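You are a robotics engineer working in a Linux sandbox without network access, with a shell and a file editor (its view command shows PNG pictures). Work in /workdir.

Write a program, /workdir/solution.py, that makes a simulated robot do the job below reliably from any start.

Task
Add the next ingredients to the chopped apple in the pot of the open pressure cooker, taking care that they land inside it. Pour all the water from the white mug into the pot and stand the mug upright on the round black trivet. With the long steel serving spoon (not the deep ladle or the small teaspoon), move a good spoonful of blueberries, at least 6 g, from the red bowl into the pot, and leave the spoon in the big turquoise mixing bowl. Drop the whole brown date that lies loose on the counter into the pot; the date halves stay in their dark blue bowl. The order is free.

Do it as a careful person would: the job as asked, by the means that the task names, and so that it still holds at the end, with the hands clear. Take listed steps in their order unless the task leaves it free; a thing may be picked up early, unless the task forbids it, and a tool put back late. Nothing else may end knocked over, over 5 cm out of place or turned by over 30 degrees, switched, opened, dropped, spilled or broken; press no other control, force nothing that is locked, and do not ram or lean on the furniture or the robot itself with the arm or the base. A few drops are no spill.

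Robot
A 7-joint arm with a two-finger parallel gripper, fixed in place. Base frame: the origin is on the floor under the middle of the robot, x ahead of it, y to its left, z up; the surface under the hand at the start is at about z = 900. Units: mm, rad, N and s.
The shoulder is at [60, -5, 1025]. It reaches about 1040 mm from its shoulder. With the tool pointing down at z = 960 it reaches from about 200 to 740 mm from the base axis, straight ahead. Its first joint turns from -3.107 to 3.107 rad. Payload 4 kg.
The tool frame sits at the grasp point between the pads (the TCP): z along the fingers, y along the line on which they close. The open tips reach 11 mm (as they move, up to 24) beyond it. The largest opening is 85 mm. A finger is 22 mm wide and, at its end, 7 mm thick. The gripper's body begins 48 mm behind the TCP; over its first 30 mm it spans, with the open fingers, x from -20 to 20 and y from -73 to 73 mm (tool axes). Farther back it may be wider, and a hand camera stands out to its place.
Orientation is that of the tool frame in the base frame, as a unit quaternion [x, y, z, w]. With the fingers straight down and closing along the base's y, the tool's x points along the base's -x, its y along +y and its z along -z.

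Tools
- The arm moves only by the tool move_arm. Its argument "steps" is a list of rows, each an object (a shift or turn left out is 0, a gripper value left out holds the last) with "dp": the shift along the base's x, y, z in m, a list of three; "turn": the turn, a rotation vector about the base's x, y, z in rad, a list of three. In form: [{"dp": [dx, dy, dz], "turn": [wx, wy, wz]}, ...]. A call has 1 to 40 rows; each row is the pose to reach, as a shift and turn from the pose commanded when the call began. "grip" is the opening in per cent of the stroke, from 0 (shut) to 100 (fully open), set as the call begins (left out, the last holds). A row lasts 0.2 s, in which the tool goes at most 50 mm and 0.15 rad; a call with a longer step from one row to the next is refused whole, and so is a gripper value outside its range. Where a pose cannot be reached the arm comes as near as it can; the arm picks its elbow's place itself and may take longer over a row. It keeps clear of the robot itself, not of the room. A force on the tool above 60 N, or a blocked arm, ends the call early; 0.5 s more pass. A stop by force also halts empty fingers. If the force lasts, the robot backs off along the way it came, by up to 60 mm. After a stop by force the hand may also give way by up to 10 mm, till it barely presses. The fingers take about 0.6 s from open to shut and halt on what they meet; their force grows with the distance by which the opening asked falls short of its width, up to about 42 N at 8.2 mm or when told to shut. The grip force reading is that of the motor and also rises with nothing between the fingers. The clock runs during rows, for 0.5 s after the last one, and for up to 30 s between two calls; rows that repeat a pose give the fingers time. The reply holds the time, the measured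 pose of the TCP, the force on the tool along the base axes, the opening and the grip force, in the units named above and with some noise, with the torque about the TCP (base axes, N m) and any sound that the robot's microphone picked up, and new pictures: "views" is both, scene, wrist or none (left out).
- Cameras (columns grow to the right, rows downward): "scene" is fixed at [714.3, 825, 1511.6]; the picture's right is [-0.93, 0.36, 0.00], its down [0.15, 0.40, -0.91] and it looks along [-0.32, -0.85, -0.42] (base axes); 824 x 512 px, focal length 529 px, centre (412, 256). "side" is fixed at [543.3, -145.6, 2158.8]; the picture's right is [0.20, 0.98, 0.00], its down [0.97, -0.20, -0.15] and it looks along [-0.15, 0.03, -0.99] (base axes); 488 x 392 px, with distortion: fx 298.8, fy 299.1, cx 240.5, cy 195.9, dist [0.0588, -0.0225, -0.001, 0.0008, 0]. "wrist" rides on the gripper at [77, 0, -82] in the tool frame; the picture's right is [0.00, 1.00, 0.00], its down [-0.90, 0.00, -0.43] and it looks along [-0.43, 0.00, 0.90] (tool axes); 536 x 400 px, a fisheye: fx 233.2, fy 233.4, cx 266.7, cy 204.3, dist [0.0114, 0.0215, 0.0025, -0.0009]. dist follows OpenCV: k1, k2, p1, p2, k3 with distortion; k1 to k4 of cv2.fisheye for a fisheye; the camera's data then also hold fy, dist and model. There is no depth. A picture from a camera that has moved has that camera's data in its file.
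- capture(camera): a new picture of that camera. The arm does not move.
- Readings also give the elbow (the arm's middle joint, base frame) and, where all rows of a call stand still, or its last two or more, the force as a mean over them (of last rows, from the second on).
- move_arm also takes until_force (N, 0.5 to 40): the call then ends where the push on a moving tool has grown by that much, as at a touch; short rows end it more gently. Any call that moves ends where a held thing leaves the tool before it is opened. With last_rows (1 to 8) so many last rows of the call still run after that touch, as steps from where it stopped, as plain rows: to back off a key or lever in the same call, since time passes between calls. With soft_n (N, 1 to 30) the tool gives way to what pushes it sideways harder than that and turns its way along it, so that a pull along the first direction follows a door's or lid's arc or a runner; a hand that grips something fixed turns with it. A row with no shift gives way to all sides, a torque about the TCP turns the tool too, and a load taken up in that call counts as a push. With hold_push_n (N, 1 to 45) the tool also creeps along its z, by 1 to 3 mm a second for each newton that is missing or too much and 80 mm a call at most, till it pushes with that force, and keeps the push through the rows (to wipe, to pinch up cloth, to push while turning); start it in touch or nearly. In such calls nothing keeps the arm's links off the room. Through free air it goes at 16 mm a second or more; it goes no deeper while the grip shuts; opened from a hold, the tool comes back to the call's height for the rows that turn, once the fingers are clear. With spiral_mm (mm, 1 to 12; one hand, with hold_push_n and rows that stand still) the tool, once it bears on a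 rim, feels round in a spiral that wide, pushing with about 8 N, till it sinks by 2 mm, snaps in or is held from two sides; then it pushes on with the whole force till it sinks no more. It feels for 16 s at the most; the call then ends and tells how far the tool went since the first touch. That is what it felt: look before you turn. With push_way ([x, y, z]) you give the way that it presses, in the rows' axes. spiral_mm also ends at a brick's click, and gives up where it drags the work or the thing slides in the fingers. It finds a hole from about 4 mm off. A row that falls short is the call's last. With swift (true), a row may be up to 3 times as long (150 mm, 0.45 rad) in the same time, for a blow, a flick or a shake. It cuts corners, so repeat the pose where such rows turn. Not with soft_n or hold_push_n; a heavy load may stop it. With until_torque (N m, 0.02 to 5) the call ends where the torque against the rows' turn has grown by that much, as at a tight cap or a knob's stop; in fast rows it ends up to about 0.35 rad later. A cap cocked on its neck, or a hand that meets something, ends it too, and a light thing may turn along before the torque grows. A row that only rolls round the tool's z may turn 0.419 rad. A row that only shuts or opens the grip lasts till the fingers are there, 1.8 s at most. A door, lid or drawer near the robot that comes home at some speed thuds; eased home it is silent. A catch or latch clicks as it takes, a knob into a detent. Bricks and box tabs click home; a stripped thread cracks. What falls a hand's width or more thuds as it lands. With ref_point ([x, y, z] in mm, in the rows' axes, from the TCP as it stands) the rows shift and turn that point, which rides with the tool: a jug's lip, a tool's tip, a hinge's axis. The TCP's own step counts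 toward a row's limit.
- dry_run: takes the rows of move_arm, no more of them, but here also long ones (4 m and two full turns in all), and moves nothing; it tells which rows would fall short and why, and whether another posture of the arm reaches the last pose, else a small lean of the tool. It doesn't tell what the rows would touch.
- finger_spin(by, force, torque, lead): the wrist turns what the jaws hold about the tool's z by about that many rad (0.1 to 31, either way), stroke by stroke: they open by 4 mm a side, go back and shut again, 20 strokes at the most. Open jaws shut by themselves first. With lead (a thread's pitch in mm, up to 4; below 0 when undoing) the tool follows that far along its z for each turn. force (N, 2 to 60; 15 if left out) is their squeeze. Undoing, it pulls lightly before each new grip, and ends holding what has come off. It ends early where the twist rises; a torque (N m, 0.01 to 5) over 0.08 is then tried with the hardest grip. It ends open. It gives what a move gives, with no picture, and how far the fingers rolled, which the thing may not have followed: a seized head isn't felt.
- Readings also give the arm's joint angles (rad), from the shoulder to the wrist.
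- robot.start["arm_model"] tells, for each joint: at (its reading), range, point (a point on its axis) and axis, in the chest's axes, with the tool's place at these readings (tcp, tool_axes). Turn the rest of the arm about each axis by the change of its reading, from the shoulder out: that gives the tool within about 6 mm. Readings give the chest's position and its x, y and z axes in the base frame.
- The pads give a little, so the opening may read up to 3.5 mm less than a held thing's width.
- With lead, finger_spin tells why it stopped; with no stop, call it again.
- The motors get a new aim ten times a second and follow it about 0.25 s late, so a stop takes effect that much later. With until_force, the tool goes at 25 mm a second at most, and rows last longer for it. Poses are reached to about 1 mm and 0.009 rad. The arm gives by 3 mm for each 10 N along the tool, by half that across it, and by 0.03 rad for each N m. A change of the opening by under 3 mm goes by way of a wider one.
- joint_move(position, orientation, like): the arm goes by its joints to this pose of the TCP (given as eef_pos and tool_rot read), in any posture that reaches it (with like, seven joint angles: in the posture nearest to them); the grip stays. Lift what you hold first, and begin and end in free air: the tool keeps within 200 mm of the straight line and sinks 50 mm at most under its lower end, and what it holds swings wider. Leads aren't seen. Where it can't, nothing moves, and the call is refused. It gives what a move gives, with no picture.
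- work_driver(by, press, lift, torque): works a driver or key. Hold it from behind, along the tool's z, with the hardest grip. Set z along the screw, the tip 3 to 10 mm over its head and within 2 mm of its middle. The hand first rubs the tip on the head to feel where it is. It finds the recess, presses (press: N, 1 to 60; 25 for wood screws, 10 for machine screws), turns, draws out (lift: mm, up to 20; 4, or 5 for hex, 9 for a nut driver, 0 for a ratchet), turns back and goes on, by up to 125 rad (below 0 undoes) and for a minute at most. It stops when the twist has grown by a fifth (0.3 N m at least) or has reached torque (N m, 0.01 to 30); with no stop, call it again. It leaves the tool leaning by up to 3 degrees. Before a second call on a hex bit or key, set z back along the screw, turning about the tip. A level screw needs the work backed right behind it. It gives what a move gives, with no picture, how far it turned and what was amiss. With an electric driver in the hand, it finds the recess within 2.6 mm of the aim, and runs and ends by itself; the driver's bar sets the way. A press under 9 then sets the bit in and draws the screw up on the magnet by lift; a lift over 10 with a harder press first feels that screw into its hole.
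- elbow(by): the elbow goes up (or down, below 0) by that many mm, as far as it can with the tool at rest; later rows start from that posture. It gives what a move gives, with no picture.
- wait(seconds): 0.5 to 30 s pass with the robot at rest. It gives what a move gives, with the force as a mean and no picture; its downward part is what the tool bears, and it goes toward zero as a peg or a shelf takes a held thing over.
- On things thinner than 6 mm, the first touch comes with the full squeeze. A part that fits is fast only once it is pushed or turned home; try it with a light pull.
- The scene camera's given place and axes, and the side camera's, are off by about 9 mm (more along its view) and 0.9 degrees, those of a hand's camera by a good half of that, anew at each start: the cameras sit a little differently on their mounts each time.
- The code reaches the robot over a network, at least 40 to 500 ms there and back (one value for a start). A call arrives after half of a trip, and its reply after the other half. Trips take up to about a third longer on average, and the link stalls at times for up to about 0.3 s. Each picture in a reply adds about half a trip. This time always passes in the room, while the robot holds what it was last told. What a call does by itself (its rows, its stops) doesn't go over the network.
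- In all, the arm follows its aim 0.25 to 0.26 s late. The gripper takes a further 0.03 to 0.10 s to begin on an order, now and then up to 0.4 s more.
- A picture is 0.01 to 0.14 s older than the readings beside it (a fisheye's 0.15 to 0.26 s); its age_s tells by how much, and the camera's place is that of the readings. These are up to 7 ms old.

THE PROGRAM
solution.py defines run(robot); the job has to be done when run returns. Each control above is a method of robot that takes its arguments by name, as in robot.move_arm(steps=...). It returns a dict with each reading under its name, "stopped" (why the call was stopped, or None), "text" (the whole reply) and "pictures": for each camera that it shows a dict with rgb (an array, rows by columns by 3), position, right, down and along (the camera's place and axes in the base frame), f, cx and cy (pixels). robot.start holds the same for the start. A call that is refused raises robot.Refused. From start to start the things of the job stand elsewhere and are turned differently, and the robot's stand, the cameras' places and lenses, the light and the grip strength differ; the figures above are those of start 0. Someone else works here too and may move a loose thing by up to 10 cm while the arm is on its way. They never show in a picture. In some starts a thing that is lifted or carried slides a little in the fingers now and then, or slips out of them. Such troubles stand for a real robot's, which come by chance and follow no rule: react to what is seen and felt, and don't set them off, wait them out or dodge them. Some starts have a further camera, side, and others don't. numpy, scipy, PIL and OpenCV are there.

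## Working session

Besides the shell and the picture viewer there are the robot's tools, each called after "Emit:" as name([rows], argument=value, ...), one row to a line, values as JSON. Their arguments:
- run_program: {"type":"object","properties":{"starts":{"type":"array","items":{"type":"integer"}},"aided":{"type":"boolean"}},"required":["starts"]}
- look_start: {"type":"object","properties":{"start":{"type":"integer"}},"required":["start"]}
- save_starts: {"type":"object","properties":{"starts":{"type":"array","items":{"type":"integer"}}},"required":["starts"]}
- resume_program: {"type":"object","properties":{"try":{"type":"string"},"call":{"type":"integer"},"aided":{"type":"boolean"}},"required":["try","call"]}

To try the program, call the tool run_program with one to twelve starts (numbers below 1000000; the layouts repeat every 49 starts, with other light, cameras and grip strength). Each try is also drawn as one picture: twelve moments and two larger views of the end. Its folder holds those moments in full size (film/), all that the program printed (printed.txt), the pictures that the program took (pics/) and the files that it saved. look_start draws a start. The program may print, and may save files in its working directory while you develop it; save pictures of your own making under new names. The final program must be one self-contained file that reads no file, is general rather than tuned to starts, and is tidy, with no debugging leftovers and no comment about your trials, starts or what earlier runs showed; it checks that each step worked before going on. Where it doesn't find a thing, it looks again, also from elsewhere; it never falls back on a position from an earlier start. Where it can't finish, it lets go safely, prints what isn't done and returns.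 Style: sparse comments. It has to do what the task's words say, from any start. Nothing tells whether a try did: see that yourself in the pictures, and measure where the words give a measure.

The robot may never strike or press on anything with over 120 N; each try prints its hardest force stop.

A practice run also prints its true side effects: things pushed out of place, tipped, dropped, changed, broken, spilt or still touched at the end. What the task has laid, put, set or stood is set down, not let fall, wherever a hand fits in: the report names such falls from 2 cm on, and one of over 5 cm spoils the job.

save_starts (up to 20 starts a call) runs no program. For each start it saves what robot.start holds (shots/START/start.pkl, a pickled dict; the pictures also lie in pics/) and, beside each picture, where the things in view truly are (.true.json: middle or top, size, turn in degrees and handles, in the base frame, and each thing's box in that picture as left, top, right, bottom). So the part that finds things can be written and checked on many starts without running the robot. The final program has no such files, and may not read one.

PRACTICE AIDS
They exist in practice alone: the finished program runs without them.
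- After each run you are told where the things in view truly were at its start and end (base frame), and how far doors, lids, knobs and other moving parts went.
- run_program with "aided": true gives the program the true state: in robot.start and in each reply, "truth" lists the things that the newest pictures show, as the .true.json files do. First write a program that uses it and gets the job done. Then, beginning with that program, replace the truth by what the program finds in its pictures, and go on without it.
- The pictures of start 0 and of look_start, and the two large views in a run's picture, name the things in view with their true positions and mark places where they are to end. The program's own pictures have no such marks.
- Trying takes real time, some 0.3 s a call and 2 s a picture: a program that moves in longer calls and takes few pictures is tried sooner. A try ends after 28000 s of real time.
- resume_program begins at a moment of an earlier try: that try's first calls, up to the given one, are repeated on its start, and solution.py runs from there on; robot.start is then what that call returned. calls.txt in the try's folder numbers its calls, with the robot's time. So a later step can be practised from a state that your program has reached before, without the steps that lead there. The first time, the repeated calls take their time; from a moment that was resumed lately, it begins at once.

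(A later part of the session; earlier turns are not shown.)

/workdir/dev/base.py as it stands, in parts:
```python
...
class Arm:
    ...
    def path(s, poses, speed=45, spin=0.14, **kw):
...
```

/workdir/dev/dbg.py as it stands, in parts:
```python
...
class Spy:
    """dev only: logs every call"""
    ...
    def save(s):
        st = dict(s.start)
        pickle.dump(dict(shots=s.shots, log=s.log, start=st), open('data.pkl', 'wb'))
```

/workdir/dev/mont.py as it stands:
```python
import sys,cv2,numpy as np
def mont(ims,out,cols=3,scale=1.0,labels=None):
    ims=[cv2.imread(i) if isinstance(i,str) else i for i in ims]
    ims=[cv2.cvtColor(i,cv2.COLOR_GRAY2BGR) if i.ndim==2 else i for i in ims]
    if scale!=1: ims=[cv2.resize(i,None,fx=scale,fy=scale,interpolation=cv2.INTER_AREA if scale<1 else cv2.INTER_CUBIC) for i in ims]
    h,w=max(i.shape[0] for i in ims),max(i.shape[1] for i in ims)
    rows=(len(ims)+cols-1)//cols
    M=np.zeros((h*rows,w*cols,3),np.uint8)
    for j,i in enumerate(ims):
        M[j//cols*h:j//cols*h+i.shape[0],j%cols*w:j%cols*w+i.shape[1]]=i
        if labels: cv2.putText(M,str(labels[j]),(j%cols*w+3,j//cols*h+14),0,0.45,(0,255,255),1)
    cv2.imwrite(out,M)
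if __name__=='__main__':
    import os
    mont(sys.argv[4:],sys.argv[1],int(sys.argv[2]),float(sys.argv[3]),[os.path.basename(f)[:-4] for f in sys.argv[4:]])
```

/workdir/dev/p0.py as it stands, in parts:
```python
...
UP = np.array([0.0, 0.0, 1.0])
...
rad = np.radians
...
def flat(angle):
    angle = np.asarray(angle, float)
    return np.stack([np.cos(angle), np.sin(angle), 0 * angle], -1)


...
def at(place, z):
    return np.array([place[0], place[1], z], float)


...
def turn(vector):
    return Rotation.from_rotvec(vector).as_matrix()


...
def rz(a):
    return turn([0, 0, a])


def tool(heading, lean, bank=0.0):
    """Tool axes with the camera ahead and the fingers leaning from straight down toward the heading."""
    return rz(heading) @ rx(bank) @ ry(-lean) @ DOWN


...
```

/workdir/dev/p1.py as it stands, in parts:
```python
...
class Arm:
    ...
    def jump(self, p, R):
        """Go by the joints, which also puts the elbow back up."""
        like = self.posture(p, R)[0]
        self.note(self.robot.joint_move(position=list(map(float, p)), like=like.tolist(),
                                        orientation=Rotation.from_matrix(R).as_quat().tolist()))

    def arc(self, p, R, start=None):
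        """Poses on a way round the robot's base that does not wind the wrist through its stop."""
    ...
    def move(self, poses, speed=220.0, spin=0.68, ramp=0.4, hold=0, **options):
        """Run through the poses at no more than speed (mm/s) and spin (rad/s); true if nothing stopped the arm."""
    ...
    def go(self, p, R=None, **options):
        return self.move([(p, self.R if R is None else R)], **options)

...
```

View /workdir/v/a.png

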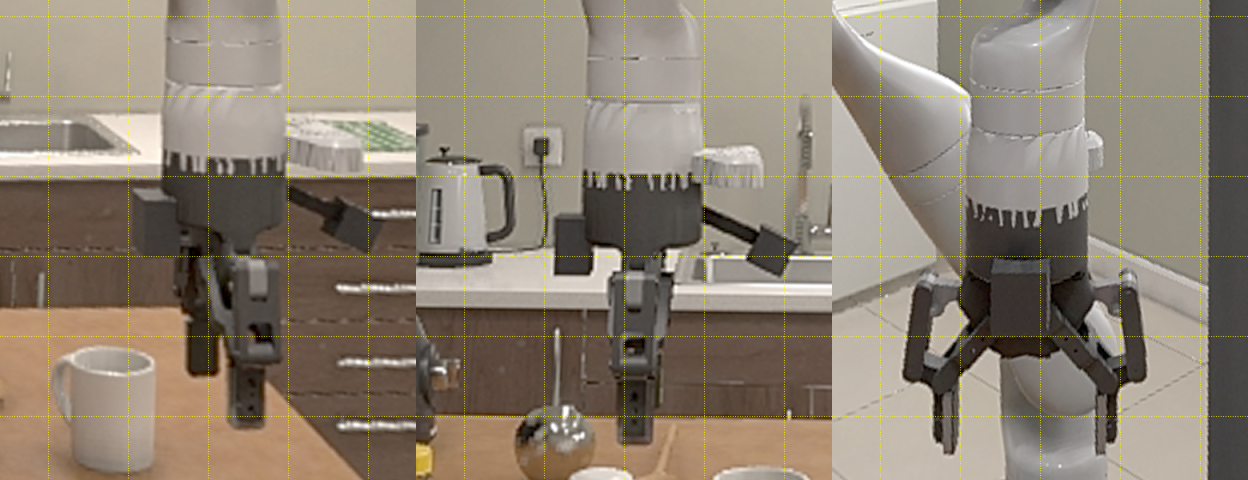

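```bash
cd /workdir
cat > dev/p2.py <<'E'


# ---------------------------------------------------------------- pictures

WOOD = np.array([130.0, 85.0, 52.0])


class View:
    """One picture with its camera. mount is the camera's turn (rad) and shift (mm) on its mount, in its own axes."""

    def __init__(self, picture, mount, width=85.0):
        self.picture, self.mount = picture, mount
        self.given = np.column_stack([picture['right'], picture['down'], picture['along']])
        self.focal = np.array([picture['f'], picture.get('fy', picture['f'])])
        self.centre = np.array([picture['cx'], picture['cy']])
        self.k = np.r_[1, picture['dist']][::-1]
        self.rgb = picture['rgb'].astype(np.float32)
        self.open = self.unblocked(width)
        self.balance()

    def pose(self):
        return self.picture['position'] + self.given @ self.mount[3:], self.given @ turn(self.mount[:3])

    def lens(self, c):
        r = np.hypot(c[..., 0], c[..., 1]) + 1e-9
        theta = np.arctan2(r, c[..., 2])
        return c[..., :2] * (theta * np.polyval(self.k, theta ** 2) / r)[..., None] * self.focal + self.centre

    def project(self, points):
        origin, axes = self.pose()
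        return self.lens((points - origin) @ axes)

    def on_plane(self, pixels, z):
        xy = (np.asarray(pixels, float) - self.centre) / self.focal
        r = np.hypot(xy[..., 0], xy[..., 1]) + 1e-9
        theta = r
        for _ in range(8):
            theta = r / np.polyval(self.k, theta ** 2)
        origin, axes = self.pose()
        ray = np.concatenate([xy * (np.sin(theta) / r)[..., None], np.cos(theta)[..., None]], -1) @ axes.T
        return origin + ray * ((z - origin[2]) / np.minimum(ray[..., 2], -1e-3))[..., None]

    def unblocked(self, width):
        """Pixels that show the room and not the hand or the lens's dark edge."""
        mask = np.zeros(self.rgb.shape[:2], np.uint8)
        cv2.circle(mask, tuple(int(c) for c in self.centre), int(1.1 * self.focal[0]), 1, -1)
        for box in hand_boxes(width)[:5]:
            pixels = self.lens((box_points(box, 12) - CAMERA_AT) @ CAMERA_AXES)
            cv2.fillConvexPoly(mask, cv2.convexHull(np.clip(pixels, -999, 999).astype(np.int32)), 0)
        return cv2.erode(mask, np.ones((19, 19), np.uint8)).astype(np.float32)

    def balance(self):
        """Scale the colours so that the counter's wood has the same colour in every picture."""
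        r, g, b = np.moveaxis(cv2.GaussianBlur(self.rgb, (0, 0), 1.5) + 2, -1, 0)
        wood = (self.open > 0) & (r > 1.15 * g) & (r < 2.1 * g) & (g > 1.12 * b) & (g < 2.4 * b) & (r > 40)
        if wood.sum() > 500:
            self.rgb *= (WOOD / np.median(self.rgb[wood], axis=0)).astype(np.float32)

    def sample(self, image, points):
        pixels = self.project(points).astype(np.float32)
        return cv2.remap(image, pixels[..., 0], pixels[..., 1], cv2.INTER_LINEAR)


def grid(centre, half, step, z):
    a = np.arange(-round(half / step), round(half / step) + 1) * step
    x, y = np.meshgrid(centre[0] + a, centre[1] + a, indexing='ij')
    return np.dstack([x, y, np.full_like(x, z)])


def peak_offset(score, i, j):
    def vertex(a, b, c):
        return 0.5 * (a - c) / min(a - 2 * b + c, -1e-9)
    return np.array([vertex(*score[i - 1:i + 2, j]), vertex(*score[i, j - 1:j + 2])])


def calibrate(views, mount, table):
    """Fit the mount so that the counter's grain lies at the same place in all views."""
    step, half = 1.5, 22
    middle = np.mean([v.picture['position'] for v in views], axis=0)
    points = grid(middle, 640, step, table)
    for reach in (14, 3):
        maps = []
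        for v in views:
            steep = np.hypot(*(points - v.pose()[0]).T[:2]).T < 1.2 * (v.pose()[0][2] - table)
            good = v.sample(v.open * (v.tone('foreign') < 0.6), points) * steep > 0.99
            good = cv2.erode(good.astype(np.uint8), np.ones((7, 7), np.uint8)).astype(np.float32)
            grey = v.sample(np.log(v.rgb[..., 0] + v.rgb[..., 1] + 10), points) * good
            fine, broad = (cv2.GaussianBlur(grey, (0, 0), s) / (cv2.GaussianBlur(good, (0, 0), s) + 1e-6) for s in (1.3, 6))
            maps.append(((fine - broad) * good, cv2.blur(good, (2 * half + 1,) * 2)))
        pairs = []
        for a in range(len(views)):
            for b in range(a):
                pixels = []
                edge = half + reach
                for i, j in np.argwhere(np.minimum(maps[a][1], maps[b][1])[edge:-edge:30, edge:-edge:30] > 0.9) * 30 + edge:
                    score = cv2.matchTemplate(maps[b][0][i - edge:i + edge + 1, j - edge:j + edge + 1],
                                              maps[a][0][i - half:i + half + 1, j - half:j + half + 1], cv2.TM_CCOEFF_NORMED)
                    m, n = np.unravel_index(score.argmax(), score.shape)
                    if score[m, n] > 0.45 and 0 < m < 2 * reach and 0 < n < 2 * reach:
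                        shift = (np.array([m, n]) - reach + peak_offset(score, m, n)) * step
                        pixels.append([views[a].project(points[i, j]), views[b].project(points[i, j] + at(shift, 0))])
                if pixels:
                    pairs.append((views[a], views[b], np.array(pixels)))

        def misfit(x):
            mount[:] = x[:6]
            errors = [(a.on_plane(px[:, 0], x[6]) - b.on_plane(px[:, 1], x[6]))[:, :2].ravel() for a, b, px in pairs]
            return np.concatenate(errors + [x[:6] / [0.02, 0.02, 0.02, 10, 10, 10], [(x[6] - table) / 10]])
        x = np.r_[mount, table]
        for scale in (3.0, 0.6):
            x = least_squares(misfit, x, loss='cauchy', f_scale=scale, x_scale=[0.003] * 3 + [1] * 4).x
        errors = np.abs(misfit(x))
    return x[6], int((errors < 1).sum()) // 2, float(np.median(errors))
E
cat >> dev/p0.py <<'E'


# ---------------------------------------------------------------- the hand

CAMERA_AT = np.array([77.0, 0.0, -82.0])
CAMERA_AXES = np.array([[0, -0.903, -0.43], [1, 0, 0], [0, -0.43, 0.903]])


def fingertip(width):
    """How far the fingertips reach beyond the TCP."""
    return np.sqrt(57 ** 2 - (width / 2 + 0.5) ** 2) - 32.9 + 6.5 * 0 + 0.0 + (6.5 * (width / 85) ** 2)


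def hand_boxes(width):
    """Pads, linkages, palm and what lies behind them, as (x0, x1, y0, y1, z0, z1) in the tool frame."""
    w, tip = width / 2, fingertip(width)
    return [(-11, 11, w, w + 8, tip - 38, tip), (-11, 11, -w - 8, -w, tip - 38, tip),
            (-19, 19, w, w + 31, -100, tip - 37), (-19, 19, -w - 31, -w, -100, tip - 37),
            (-20, 20, -64, 64, -100, -48), (-42, 42, -42, 42, -310, -100),
            (-58, -35, -20, 20, -123, -87), (60, 102, -22, 22, -116, -76), (38, 80, -46, 46, -168, -138)]


def box_points(box, step):
    axes = [np.linspace(a, b, int((b - a) / step) + 2) for a, b in np.reshape(box, (3, 2))]
    points = np.stack(np.meshgrid(*axes, indexing='ij'), -1)
    shell = np.ones(points.shape[:3], bool)
    shell[1:-1, 1:-1, 1:-1] = False
    return points[shell]
E
python3 - <<'E'
s=open('/workdir/dev/p0.py').read()
s=s.replace("np.sqrt(57 ** 2 - (width / 2 + 0.5) ** 2) - 32.9 + 6.5 * 0 + 0.0 + (6.5 * (width / 85) ** 2)","np.sqrt(66.6 ** 2 - (min(width, 85) / 2 + 12.5) ** 2) * 0.47 - 6.7")
open('/workdir/dev/p0.py','w').write(s)
s=open('/workdir/dev/p2.py').read()
s=s.replace("    def sample(self","""    def tone(self, name):
        if name not in self.tones:
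            self.tones[name] = tone(self.rgb, name)
        return self.tones[name]

    def sample(self""").replace("        self.balance()\n","        self.tones = {}\n        self.balance()\n")
s=s.replace("class View:",'''def tone(rgb, name):
    """How much each pixel has a kind of colour, from 0 to 1."""
    def above(value, low, high):
        return np.clip((value - low) / (high - low), 0, 1)
    r, g, b = np.moveaxis(np.log((cv2.GaussianBlur(rgb, (0, 0), 0.7) + 6) / (WOOD + 6)), -1, 0).astype(np.float32)
    light, red, blue = 0.4 * r + 0.6 * g, r - g, b - g
    grey = above(0.8 * blue - red, 0.15, 0.5)
    if name == 'foreign':
        return np.maximum.reduce([grey, above(red, 0.12, 0.3), above(-light, 0.5, 0.9), above(-red, 0.15, 0.3)])


class View:''')
open('/workdir/dev/p2.py','w').write(s)
E
cat > dev/off.py <<'E'
import sys,pickle,glob,time; sys.path.insert(0,'/workdir/dev')
from mont import mont
import os
for f in ['p0','p1','p2','p3']:
    if os.path.exists(f'/workdir/dev/{f}.py'): exec(compile(open(f'/workdir/dev/{f}.py').read(),f,'exec'))
np.set_printoptions(precision=2,suppress=True,linewidth=170)
def load(run): 
    d=pickle.load(open(f'/workdir/runs/{run}/data.pkl','rb')); T={}
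    for s in [d['start']]+d['shots']:
        for t in s.get('truth') or []: T.setdefault(t['name'],t)
    d['T']=T; return d
def bgr(rgb): return np.ascontiguousarray(np.clip(rgb,0,255).astype('u1')[...,::-1])
S4=[0,2,5,6,7,9,14,27,31,37]
E
cat > dev/c1.py <<'E'
exec(open('/workdir/dev/off.py').read())
ims=[];M={}
for s in S4:
    d=load(f'004_start{s}'); sv=[p for p in d['shots'] if p['tag']=='survey']
    for name,idx in (('all',range(10)),('6',range(6)),('6+1',[0,1,2,3,4,5,6]),('4+3',[1,2,3,4,6,7,9])):
        m=np.zeros(6); V=[View(sv[i],m) for i in idx]; t=time.time()
        r=calibrate(V,m,900.)
        print(s,name.ljust(4),np.degrees(m[:3]),m[3:],np.round(r,2),round(time.time()-t,1))
        if name=='all': M[s]=m.copy(); v=V[4]; ims.append(bgr(v.rgb*(0.6+0.4*v.open[...,None])))
pickle.dump(M,open('dev/mounts.pkl','wb'))
mont(ims[:6],'v/a.png',3,0.8)
print([fingertip(w) for w in (0,20,50,85)])
E
python3 dev/c1.py
```

```text
0 all  [-0.01  0.05 -0.72] [0.53 3.13 0.89] [ 899.72 1050.      0.37] 7.4
0 6    [ 0.02  0.07 -1.98] [-8.02 57.2  55.03] [903.53 227.     0.36] 4.1
0 6+1  [ 0.02 -0.01 -0.63] [2.11 2.28 7.13] [892.51 333.     0.34] 5.0
0 4+3  [ 0.02  0.07 -0.7 ] [0.34 3.37 1.08] [899.71 700.     0.36] 5.4
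2 all  [ 0.05  0.09 -0.29] [2.78 1.37 1.13] [900.74 954.     0.43] 9.1
2 6    [-0.08  0.39 -0.08] [ 1.07 57.06 -0.49] [899.52   4.     0.07] 4.4
2 6+1  [ 0.09  0.02 -0.26] [3.9  0.85 2.66] [898.46 450.     0.36] 4.4
2 4+3  [ 0.08  0.05 -0.28] [3.17 1.57 1.21] [900.53 687.     0.39] 6.1
5 all  [-0.56  0.02  0.2 ] [-0.05 -3.3   8.9 ] [899.66 883.     0.39] 9.2
5 6    [-0.46  0.01 -1.22] [-10.1    7.2   19.11] [899.8  250.     0.43] 5.3
5 6+1  [-0.51 -0.02  0.07] [-0.44 -2.47 -1.31] [910.27 367.     0.38] 6.0
5 4+3  [-0.55  0.01  0.19] [ 0.12 -3.22  8.86] [899.46 566.     0.42] 7.5
6 all  [-0.12  0.19  0.49] [0.84 5.84 2.27] [899.82 598.     0.43] 8.7
6 6    [-0.74  0.06 -0.05] [ 0.53 53.27 -0.34] [899.65   8.     0.18] 5.8
6 6+1  [1.37 1.   1.09] [-4.95 17.86 -0.64] [867.53   6.     0.6 ] 4.6
6 4+3  [-0.13  0.2   0.49] [0.76 5.8  2.02] [899.79 415.     0.3 ] 4.8
7 all  [ 0.39  0.03 -0.19] [-1.18 -1.29  4.57] [900.32 914.     0.44] 8.5
7 6    [0.31 0.12 0.28] [-2.96 43.34 -0.56] [899.36   5.     0.24] 3.6
7 6+1  [ 0.36 -0.   -0.16] [-0.68 -1.69  0.92] [903.85 215.     0.33] 4.8
7 4+3  [ 0.33  0.01 -0.19] [-1.02 -1.68  4.38] [900.47 637.     0.48] 5.6
9 all  [-0.68  0.29 -0.68] [-1.5  -1.88  0.25] [900.63 988.     0.41] 8.3
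9 6    [-2.46  0.18 -0.2 ] [ 2.31 12.38 -2.49] [897.46   4.     0.18] 4.2
9 6+1  [-0.58  0.23 -0.6 ] [-0.07 -1.82  2.42] [897.91 489.     0.3 ] 5.2
9 4+3  [-0.7   0.28 -0.66] [-1.31 -2.03  0.42] [900.31 682.     0.37] 5.6
14 all  [-0.19 -0.23 -0.47] [-0.33 -0.02 -5.86] [ 900.16 1072.      0.35] 8.1
14 6    [-0.27 -0.31  0.03] [ 4.05  2.67 -2.7 ] [899.87  63.     0.26] 4.0
14 6+1  [-0.22 -0.26 -0.42] [ 0.41 -0.97 -2.74] [896.3  499.     0.32] 6.2
14 4+3  [-0.16 -0.23 -0.45] [-0.26  0.23 -5.76] [900.01 725.     0.32] 5.1
27 all  [ 0.05 -0.48 -0.33] [-1.96 -1.2  -0.77] [ 900.31 1079.      0.32] 11.0
27 6    [ 0.02 -0.48 -3.18] [-22.51  11.96  11.43] [901.47 357.     0.28] 4.5
27 6+1  [ 0.03 -0.53 -0.32] [-1.18 -1.86  1.18] [897.84 505.     0.35] 5.1
27 4+3  [ 0.06 -0.46 -0.29] [-2.2  -1.17 -0.6 ] [900.33 712.     0.29] 5.5
31 all  [-0.18 -0.04 -0.08] [ 3.47  0.81 -1.33] [900.05 961.     0.34] 7.8
31 6    [-0. -0. -0.] [0. 0. 0.] [900.   3.   0.] 5.0
31 6+1  [-0.18 -0.05 -0.03] [ 3.87  0.38 -1.48] [899.82 441.     0.33] 4.6
31 4+3  [-0.2  -0.05 -0.09] [ 3.58  0.67 -1.44] [900.02 731.     0.33] 5.7
37 all  [-0.65  0.3   0.45] [-2.93 -2.74 -1.38] [900.04 921.     0.46] 8.6
37 6    [-1.18 -0.27  0.08] [-0.42  1.23 -1.47] [898.89   6.     0.21] 5.5
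37 6+1  [-0.82  0.25  0.34] [ -3.66  -3.53 -11.92] [910.28 145.     0.2 ] 5.4
37 4+3  [-0.63  0.31  0.44] [-2.82 -2.58 -1.08] [899.66 649.     0.43] 5.8
[np.float64(24.045724564563443), np.float64(22.761578012727014), np.float64(19.16840889965983), np.float64(10.951988669835472)]
```

View /workdir/v/a.png

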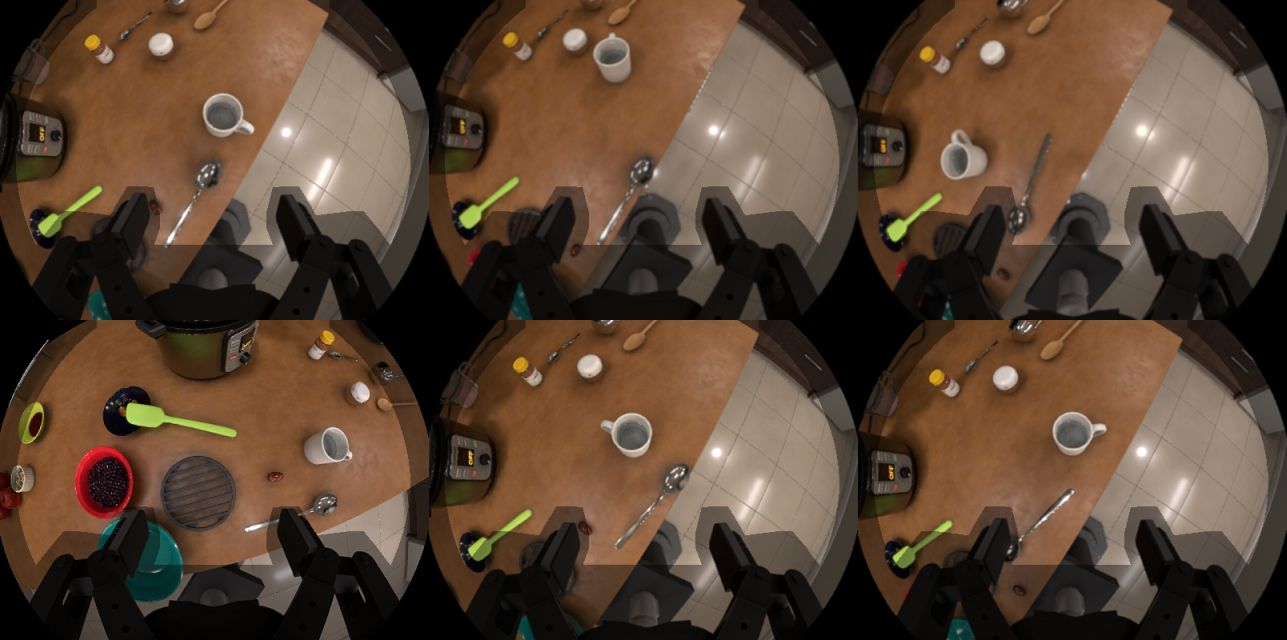

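```bash
cd /workdir; sed -i 's/(-20, 20, -64, 64, -100, -48)/(-20, 20, -64, 64, -100, -57)/' dev/p0.py; cat > dev/c2.py <<'E'
exec(open('/workdir/dev/off.py').read())
M=pickle.load(open('dev/mounts.pkl','rb'))
spec=[('mug','mug',995,90),('spoon','serving spoon',910,150),('date','date',910,40),('trivet','trivet',917,110),('mix','mixing bowl',986,130),('red','blueberry bowl',955,110),('pot','inner pot',1125,170)]
acc={}
for s in S4:
    d=load(f'004_start{s}')
    for tag,name,z,half in spec:
        t=d['T'][name]; v=View([p for p in d['shots'] if p['tag']==tag][0],M[s])
        c=at(t['centre'],0)-(19*flat(rad(t['yaw'])) if tag=='mug' else 0)
        P=grid([0,0],half,half/200,z).transpose(1,0,2)@rz(rad(t['yaw'])).T+c
        acc.setdefault(tag,[]).append(v.sample(v.rgb,P))
ims=[]
for tag,name,z,half in spec:
    im=bgr(255*(np.median(acc[tag],0)/255)**0.8)
    for k in range(-int(half/10),int(half/10)+1):
        x=int(round(200+k*10*200/half)); 
        if 0<=x<401: im[0:(12 if k%5==0 else 5),x]=(0,255,255); im[x,0:(12 if k%5==0 else 5)]=(0,255,255)
    im[200,::4]=(0,255,0); im[::4,200]=(0,255,0); ims.append(im)
ims.append(np.vstack([bgr(a[160:240]) for a in acc['spoon'][:5]]))
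mont(ims,'v/a.png',4)
pickle.dump(acc,open('dev/acc.pkl','wb'))
E
python3 dev/c2.py
```

```text
(no output)
```

View /workdir/v/a.png

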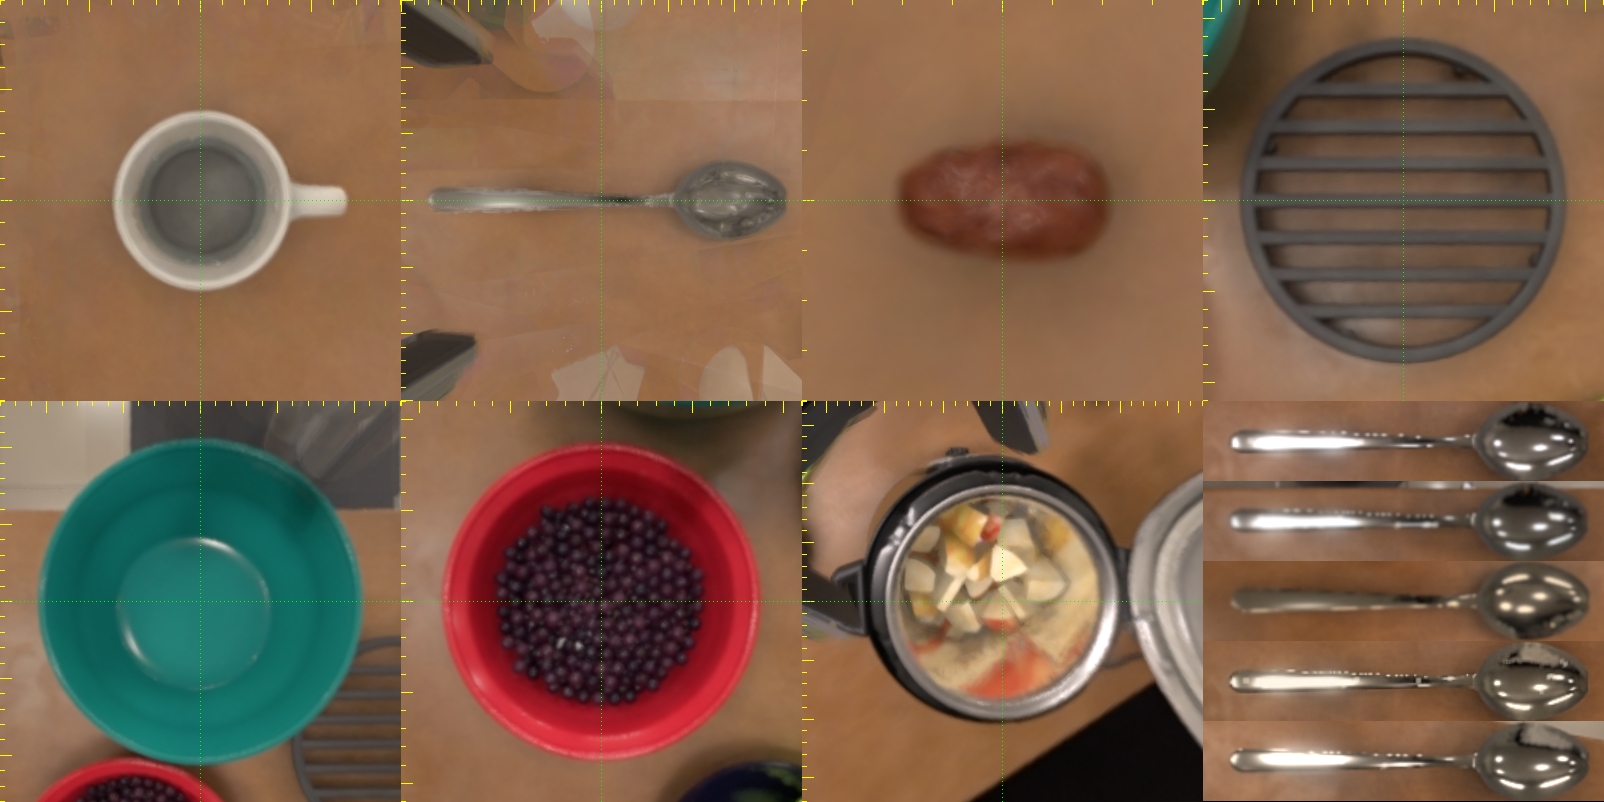

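```bash
cd /workdir
cat > dev/t3.py <<'E'
def run(robot):
    robot = Spy(robot); A = Arm(robot); T = robot.truth
    def shot(tag, cam='wrist'):
        robot.tag = tag; robot.capture(camera=cam)
    def polar(az, r, z): return at(A.shoulder + r*flat(az), z)
    try:
        first = True
        for az, r, z, dh, lean in [(0,400,1250,0,25),(-30,400,1250,0,25),(-60,400,1250,0,25),
                                   (-55,450,1150,75,15),(-40,420,1150,-75,15),(-35,380,1150,0,0),(-40,400,1150,0,50)]:
            p, R = polar(rad(az), r, z), tool(rad(az+dh), rad(lean))
            if first: A.jump(p, R); A.go(p, R, hold=1); first = False
            else: A.move(A.arc(p, R), hold=1)
            shot('survey')
        def cam(c, h, lean, tag):
            R = tool(rad(h), rad(lean)); p = np.array(c) - R @ CAMERA_AT
            up = (at(A.p, max(A.p[2], 1130)), A.R)
            A.move([up] + A.arc(at(p, 1130), R, up)); A.go(p, R, hold=1, speed=120); shot(tag)
        cam([375, -250, 935], 100, -55, 'spoon')
        cam([325, -290, 930], 100, -55, 'spoon')
        cam([395, -395, 1100], -78, 10, 'spoon')
        cam([560, -400, 1010], 45, -40, 'mug')
        cam([690, 330, 945], 50, -50, 'red')
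        cam([530, 140, 1120], 20, 20, 'red')
        cam([430, 110, 1090], 20, 35, 'red')
        cam([500, -450, 1260], 30, 100, 'lid')
        cam([650, 50, 1350], -50, 85, 'lid')
    finally:
        robot.save()
E
cat dev/p0.py dev/p1.py dev/dbg.py dev/t3.py > solution.py
```

```text
(no output)
```

Emit:
run_program(starts=[10], aided=true)

```text
start 10: the program ran to its end; ended at 99 s after 42 calls; force stops 0; side effects: none; picture: runs/005_start10/film.png
truly, at the start (base frame, mm): mug middle [405.0, -560.0, 947.0], turned -38.0 degrees; inner pot middle [832.0, -200.0, 1056.0], turned -57.0 degrees; trivet middle [440.0, -80.0, 909.0], turned -90.0 degrees; serving spoon middle [405.0, -393.0, 911.0], turned -168.0 degrees; blueberry bowl middle [530.0, 140.0, 928.0], turned -90.0 degrees; mixing bowl middle [330.0, 90.0, 943.0], turned -90.0 degrees; date middle [286.0, -228.0, 910.0], turned -61.0 degrees; spatula middle [617.0, -85.0, 927.0], turned 64.0 degrees; date bowl middle [693.0, 42.0, 919.0], turned -90.0 degrees; date half middle [703.0, 57.0, 912.0], turned 26.0 degrees; date half middle [703.0, 23.0, 912.0], turned 0.0 degrees; apple piece middle [765.0, -176.0, 1047.0], turned -58.0 degrees; pressure key middle [709.0, -236.0, 1053.0], slid to -0.0 (shut 0.0, open 2.0); apple piece middle [802.0, -145.0, 1050.0], turned -147.0 degrees; apple piece middle [791.0, -155.0, 1031.0], turned -137.0 degrees; steam key middle [709.0, -236.0, 1032.0], slid to -0.0 (shut 0.0, open 2.0)
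truly, at the end (base frame, mm): mug middle [405.0, -560.0, 947.0], turned -38.0 degrees; inner pot middle [832.0, -200.0, 1056.0], turned -57.0 degrees; trivet middle [440.0, -80.0, 909.0], turned -90.0 degrees; serving spoon middle [405.0, -393.0, 911.0], turned -168.0 degrees; blueberry bowl middle [530.0, 140.0, 928.0], turned -90.0 degrees; mixing bowl middle [309.0, 103.0, 943.0], turned -98.0 degrees; date middle [286.0, -228.0, 910.0], turned -61.0 degrees; apple piece middle [802.0, -145.0, 1050.0], turned -147.0 degrees; apple piece middle [827.0, -131.0, 1048.0], turned -123.0 degrees; apple piece middle [765.0, -176.0, 1047.0], turned -58.0 degrees; apple piece middle [791.0, -155.0, 1031.0], turned -137.0 degrees; apple piece middle [831.0, -164.0, 1049.0], turned 69.0 degrees; apple piece middle [801.0, -194.0, 1055.0], turned -113.0 degrees; apple piece middle [850.0, -133.0, 1027.0], turned -145.0 degrees; pressure key middle [709.0, -236.0, 1053.0], slid to -0.0 (shut 0.0, open 2.0); apple piece middle [785.0, -226.0, 1057.0], turned 129.0 degrees
truly, parts that move: pressure key slides from 0 (shut) to 2 (open) mm: -0 at the start, -0 to -0 on the way, -0 at the end; steam key slides from 0 (shut) to 2 (open) mm: -0 at the start, -0 to -0 on the way, -0 at the end; stop key slides from 0 (shut) to 2 (open) mm: -0 at the start, -0 to -0 on the way, -0 at the end; simmer key slides from 0 (shut) to 2 (open) mm: -0 at the start, -0 to -0 on the way, -0 at the end; warm key slides from 0 (shut) to 2 (open) mm: -0 at the start, -0 to -0 on the way, -0 at the end; minutes dial turns from 0 (shut) to 270 (open) degrees: 0 at the start, 0 to 0 on the way, 0 at the end; dial turns from 0 (shut) to 355 (open) degrees: 0 at the start, 0 to 0 on the way, 0 at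 the end; start key slides from 0 (shut) to 2 (open) mm: -0 at the start, -0 to -0 on the way, -0 at the end
```

```bash
cd /workdir; tail -16 runs/005_start10/log.txt | cut -c1-230; cat > dev/c3.py <<'E'
exec(open('/workdir/dev/off.py').read())
d=load('005_start10'); m=np.zeros(6)
print(calibrate([View(p,m) for p in d['shots'] if p['tag']=='survey'],m,900.),np.degrees(m[:3]),m[3:])
pickle.dump(m,open('dev/m5.pkl','wb'))
S=[p for p in d['shots'] if p['tag']!='survey']
for p in d['shots']: print(p['tag'],p['call'],[t['centre'] for t in p['truth'] if t['name']=='mixing bowl'],end='; ')
def vert(v,c,a,s0,s1,z0,z1,step):
    s,z=np.meshgrid(np.arange(s0,s1,step),np.arange(z1,z0,-step))
    im=bgr(255*(v.sample(v.rgb,at(c,0)+s[...,None]*flat(a)+z[...,None]*UP)/255)**.7)
    g=10 if step<.5 else 50
    for x in range(s0,s1,g): im[::(3 if x%50==0 else 8),int((x-s0)/step)]=(0,255,0)
    for z in range(z1,z0,-g): im[int((z1-z)/step),::(3 if z%50==0 else 8)]=(0,255,0)
    return im
T=d['T']; V=[View(p,m) for p in S]
a=[vert(V[i],T['serving spoon']['centre'],rad(-168),-150,150,880,940,.2) for i in (0,1)]
cv2.imwrite('v/b.png',np.vstack(a))
b=[vert(V[3],at(T['mug']['centre'],0)-19*flat(rad(-38)),rad(-38),-50,90,890,1010,.3),vert(V[4],T['blueberry bowl']['centre'],rad(140),-100,100,880,1000,.3),bgr(V[7].rgb),bgr(V[8].rgb)]
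mont(b,'v/a.png',2)
E
python3 dev/c3.py
```

```text
  #19 move t44 p[343.8, -400.2, 1130.3] h100 l-55 b-0 F[0.0, -0.4, -0.4] M[0.03, -0.02, 0.01] w85.3 f0.1 q[1.1, -0.4, 1.3, 2.0, 1.4, 1.2, 1.4] 
  #20 move t47 p[343.7, -397.7, 945.7] h100 l-55 b0 F[0.2, -0.7, -0.2] M[-0.01, -0.02, 0.0] w85.3 f0.0 q[1.7, -0.7, 2.0, 2.4, 2.0, 1.3, 0.7] 
  #22 move t54 p[382.7, -335.6, 1130.0] h-78 l10 b0 F[0.9, 0.0, -0.1] M[-0.03, -0.02, 0.0] w85.3 f0.1 q[1.9, -0.3, 2.5, 1.3, 0.3, 1.5, -0.7] 
  #23 move t57 p[381.7, -334.2, 1006.4] h-78 l10 b0 F[0.6, -0.3, -0.2] M[-0.03, 0.01, -0.02] w85.3 f0.1 q[1.9, -0.3, 2.5, 1.7, 0.4, 1.1, -0.8] 
  #25 move t60 p[423.3, -389.8, 1129.8] h-29 l-10 b-1 F[0.5, -0.1, 0.2] M[0.02, 0.02, -0.02] w85.3 f0.0 q[2.2, -0.7, 2.9, 0.5, 0.2, 2.1, 0.3] out of reach, approached as far as the arm can: row 11 (row 11: joint 6 at its end (1 is
  #26 move t64 p[480.7, -479.5, 997.1] h45 l-40 b-0 F[0.3, 0.0, -0.6] M[0.05, 0.0, -0.03] w85.3 f0.1 q[2.4, -1.0, 2.7, 0.7, 1.0, 1.7, 1.2] 
  #28 move t67 p[479.0, -478.6, 1127.3] h45 l-40 b-0 F[-1.1, 0.2, 0.5] M[-0.05, 0.03, -0.01] w85.3 f0.1 q[2.6, -1.1, 2.7, 0.1, 1.2, 2.0, 1.7] out of reach, approached as far as the arm can: row 5 (row 5: joint 4, 6 at its end (1 i
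  #29 move t71 p[546.8, -117.8, 1037.7] h48 l-45 b-1 F[-0.2, -0.5, -0.2] M[-0.03, -0.02, -0.01] w85.3 f0.1 q[3.1, -0.9, 2.8, 0.8, 0.8, 2.0, 0.8] out of reach, approached as far as the arm can: row 18 (row 18: joint 1, 6 at its end
  #31 move t73 p[546.4, -118.6, 1042.0] h48 l-45 b-1 F[-1.0, -0.3, 0.6] M[0.02, -0.05, 0.0] w85.3 f0.1 q[3.1, -0.9, 2.8, 0.8, 0.8, 2.1, 0.8] out of reach, approached as far as the arm can: row 1 (row 1: joint 1, 6 at its end (1 is
  #32 move t76 p[488.5, 124.7, 1018.1] h20 l20 b-0 F[-1.0, 0.2, 0.3] M[0.0, -0.02, -0.02] w85.3 f0.1 q[2.5, -0.2, 2.2, 1.9, 0.2, 0.8, -0.1] 
  #34 move t80 p[414.6, 104.2, 1130.1] h20 l35 b0 F[-0.4, -0.4, -0.7] M[-0.03, 0.01, 0.01] w85.3 f0.0 q[1.6, -0.6, 0.7, 2.0, 0.8, 1.1, -0.8] 
  #35 move t83 p[417.5, 104.8, 979.9] h20 l35 b-0 F[3.2, -0.9, 6.6] M[-0.28, -0.1, 0.12] w85.3 f0.9 q[1.7, -0.4, 1.1, 2.4, 1.1, 0.5, -1.0] 
  #37 move t88 p[578.2, -402.1, 1128.5] h30 l100 b0 F[-0.3, 0.2, -0.2] M[0.04, 0.01, -0.01] w85.3 f0.0 q[1.7, -1.9, 0.7, 1.2, 0.8, 1.1, 1.0] 
  #38 move t90 p[581.5, -402.2, 1198.4] h30 l100 b-0 F[0.1, 0.3, -0.2] M[-0.03, -0.02, 0.02] w85.3 f0.1 q[1.7, -1.8, 0.7, 1.1, 0.8, 1.1, 0.9] 
  #40 move t96 p[698.3, -8.8, 1129.4] h-50 l85 b-0 F[-0.6, -0.6, 0.1] M[-0.01, -0.04, 0.0] w85.3 f0.0 q[3.1, -0.8, 2.3, 1.6, -1.1, -1.8, 1.0] 
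  #41 move t98 p[699.0, -7.2, 1265.6] h-50 l85 b0 F[0.1, -0.1, -0.1] M[0.02, -0.02, 0.01] w85.3 f0.0 q[3.0, -0.7, 2.2, 1.4, -1.2, -1.7, 1.3] 
(np.float64(900.056818953333), 642, 0.33673718223462856) [ 0.3   0.48 -0.23] [0.31 0.24 2.18]
survey 3 [[330.0, 90.0, 943.0]]; survey 5 [[330.0, 90.0, 943.0]]; survey 7 [[330.0, 90.0, 943.0]]; survey 9 [[330.0, 90.0, 943.0]]; survey 11 [[330.0, 90.0, 943.0]]; survey 13 [[330.0, 90.0, 943.0]]; survey 15 [[330.0, 90.0, 943.0]]; spoon 18 [[330.0, 90.0, 943.0]]; spoon 21 [[330.0, 90.0, 943.0]]; spoon 24 [[330.0, 90.0, 943.0]]; mug 27 [[330.0, 90.0, 943.0]]; red 30 [[330.0, 90.0, 943.0]]; red 33 [[330.0, 90.0, 943.0]]; red 36 [[323.0, 94.0, 957.0]]; lid 39 [[309.0, 103.0, 943.0]]; lid 42 [[309.0, 103.0, 943.0]]; 
```

View /workdir/v/b.png

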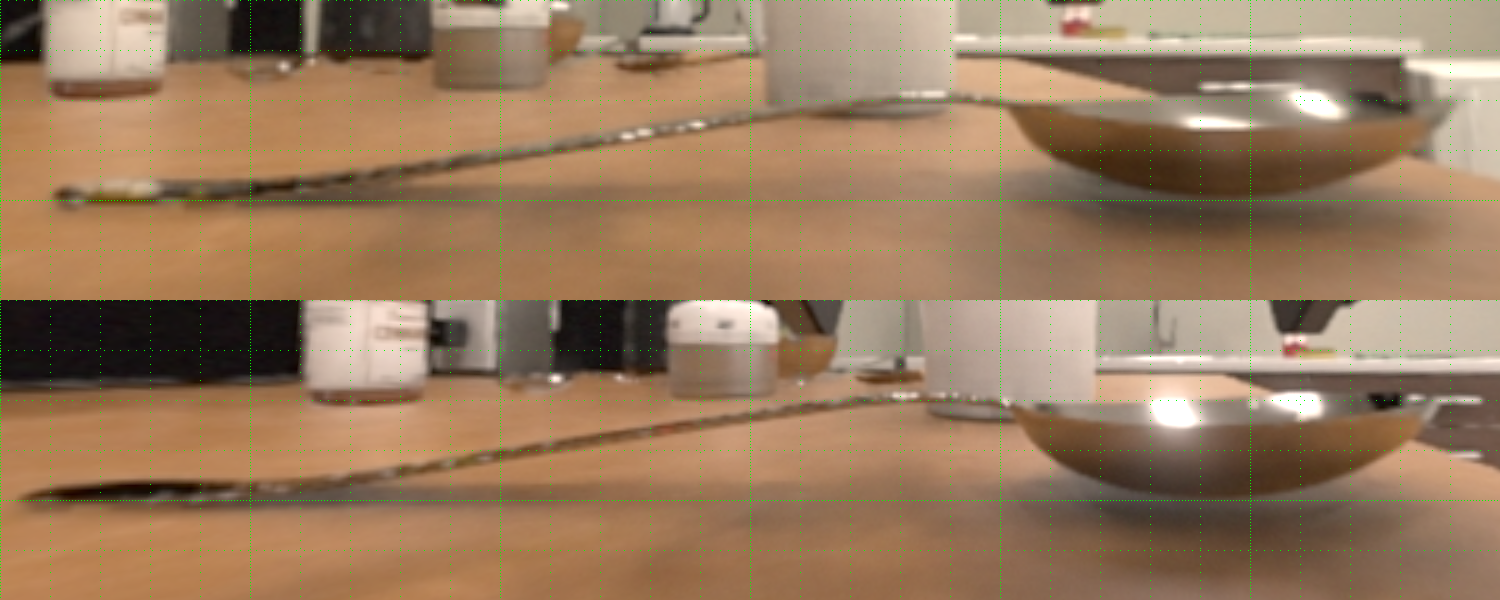

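View /workdir/v/a.png

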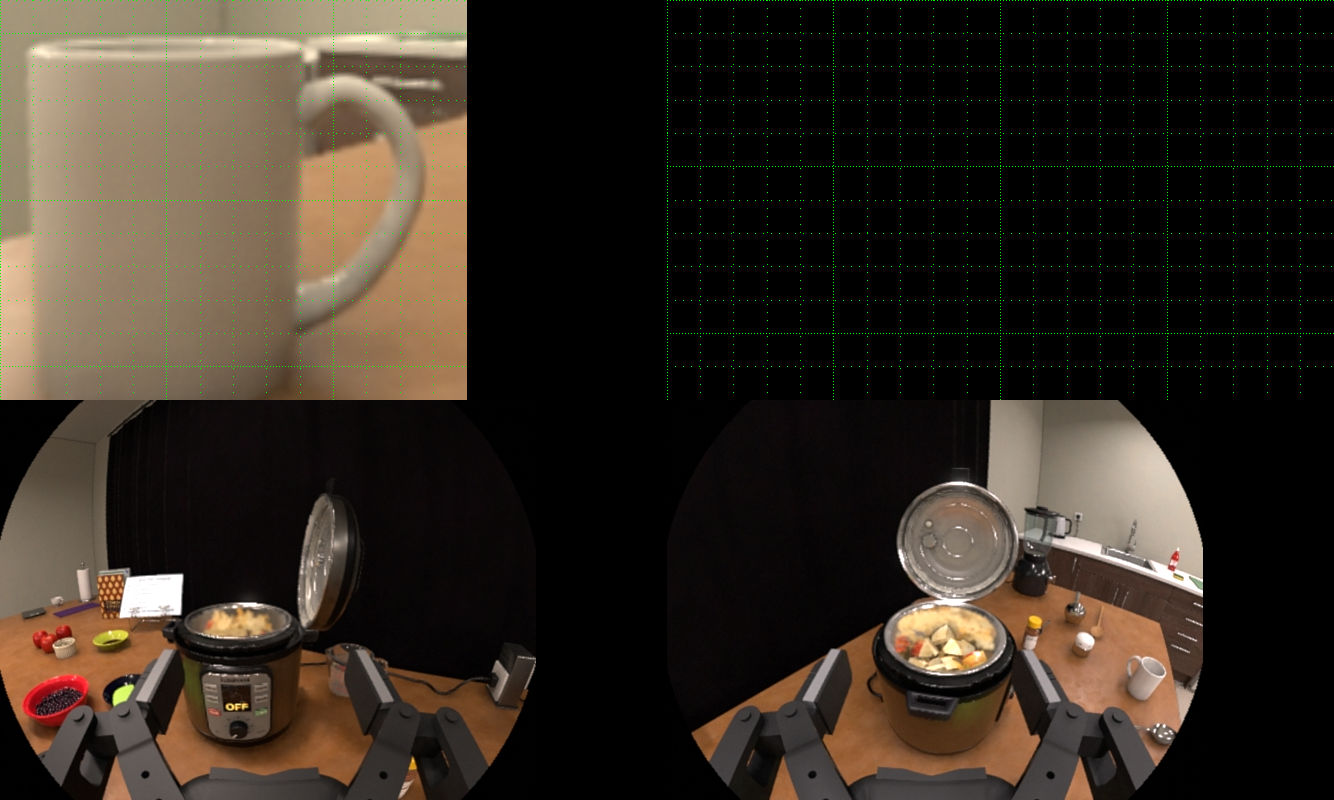

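```bash
cd /workdir
cat > dev/c4.py <<'E'
exec(open('/workdir/dev/off.py').read())
d=load('005_start10'); m=pickle.load(open('dev/m5.pkl','rb'))
S=[p for p in d['shots'] if p['tag']!='survey']; T=d['T']; V=[View(p,m) for p in S]
c=T['blueberry bowl']['centre']
for dx,dy in ((0,0),(30,0),(0,30),(0,-30),(-20,0)):
    r=[]
    for z in np.arange(905,950,1.):
        P=grid([c[0]+dx,c[1]+dy],18,.5,z); a,b=[cv2.GaussianBlur(np.sqrt(V[i].sample(V[i].rgb[...,0],P)),(0,0),1.5) for i in (5,6)]
        r.append((np.corrcoef(a.ravel(),b.ravel())[0,1],z))
    print(max(r))
def vert(v,c,a,s0,s1,z0,z1,step):
    s,z=np.meshgrid(np.arange(s0,s1,step),np.arange(z1,z0,-step))
    im=bgr(255*(v.sample(v.rgb,at(c,0)+s[...,None]*flat(a)+z[...,None]*UP)/255)**.6)
    for x in range(s0,s1,50): im[::4,int((x-s0)/step)]=(0,255,0)
    for z in range(z1,z0,-50): im[int((z1-z)/step),::4]=(0,255,0)
    return im
p=T['inner pot']['centre']
ims=[vert(V[7],p,rad(-57),-200,300,900,1450,1.),vert(V[8],at(p,0)+130*flat(rad(-57)),rad(33),-200,200,900,1450,1.)]
v=V[5]; ims.append(bgr(255*(v.sample(v.rgb,grid(c,70,.25,928))/255)**.6))
mont(ims,'v/a.png',3)
# bowls seen from the lowest scene camera
out=[]
for s in (11,13,1):
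    dd=pickle.load(open(f'shots/{s}/start.pkl','rb')); cam=dd['pictures']['scene']
    import json; TT={t['name']:t for t in json.load(open(f'shots/{s}/pics/000_scene.true.json'))['things']}
    for n in ('blueberry bowl','mixing bowl'):
        b=TT[n]['box']; im=bgr(cam['rgb'])[max(0,b[1]-5):b[3]+5,b[0]-5:b[2]+5]; out.append(cv2.resize((255*(im/255)**.6).astype('u1'),None,fx=400/im.shape[1],fy=400/im.shape[1],interpolation=cv2.INTER_CUBIC))
mont(out[2:],'v/b.png',4,.9)
E
python3 dev/c4.py
```

```text
(np.float64(0.7025470085157937), np.float64(921.0))
(np.float64(0.5234086597846639), np.float64(921.0))
(np.float64(0.5763547333139146), np.float64(926.0))
(np.float64(0.7352442877727273), np.float64(921.0))
(np.float64(0.6850048993741611), np.float64(922.0))
```

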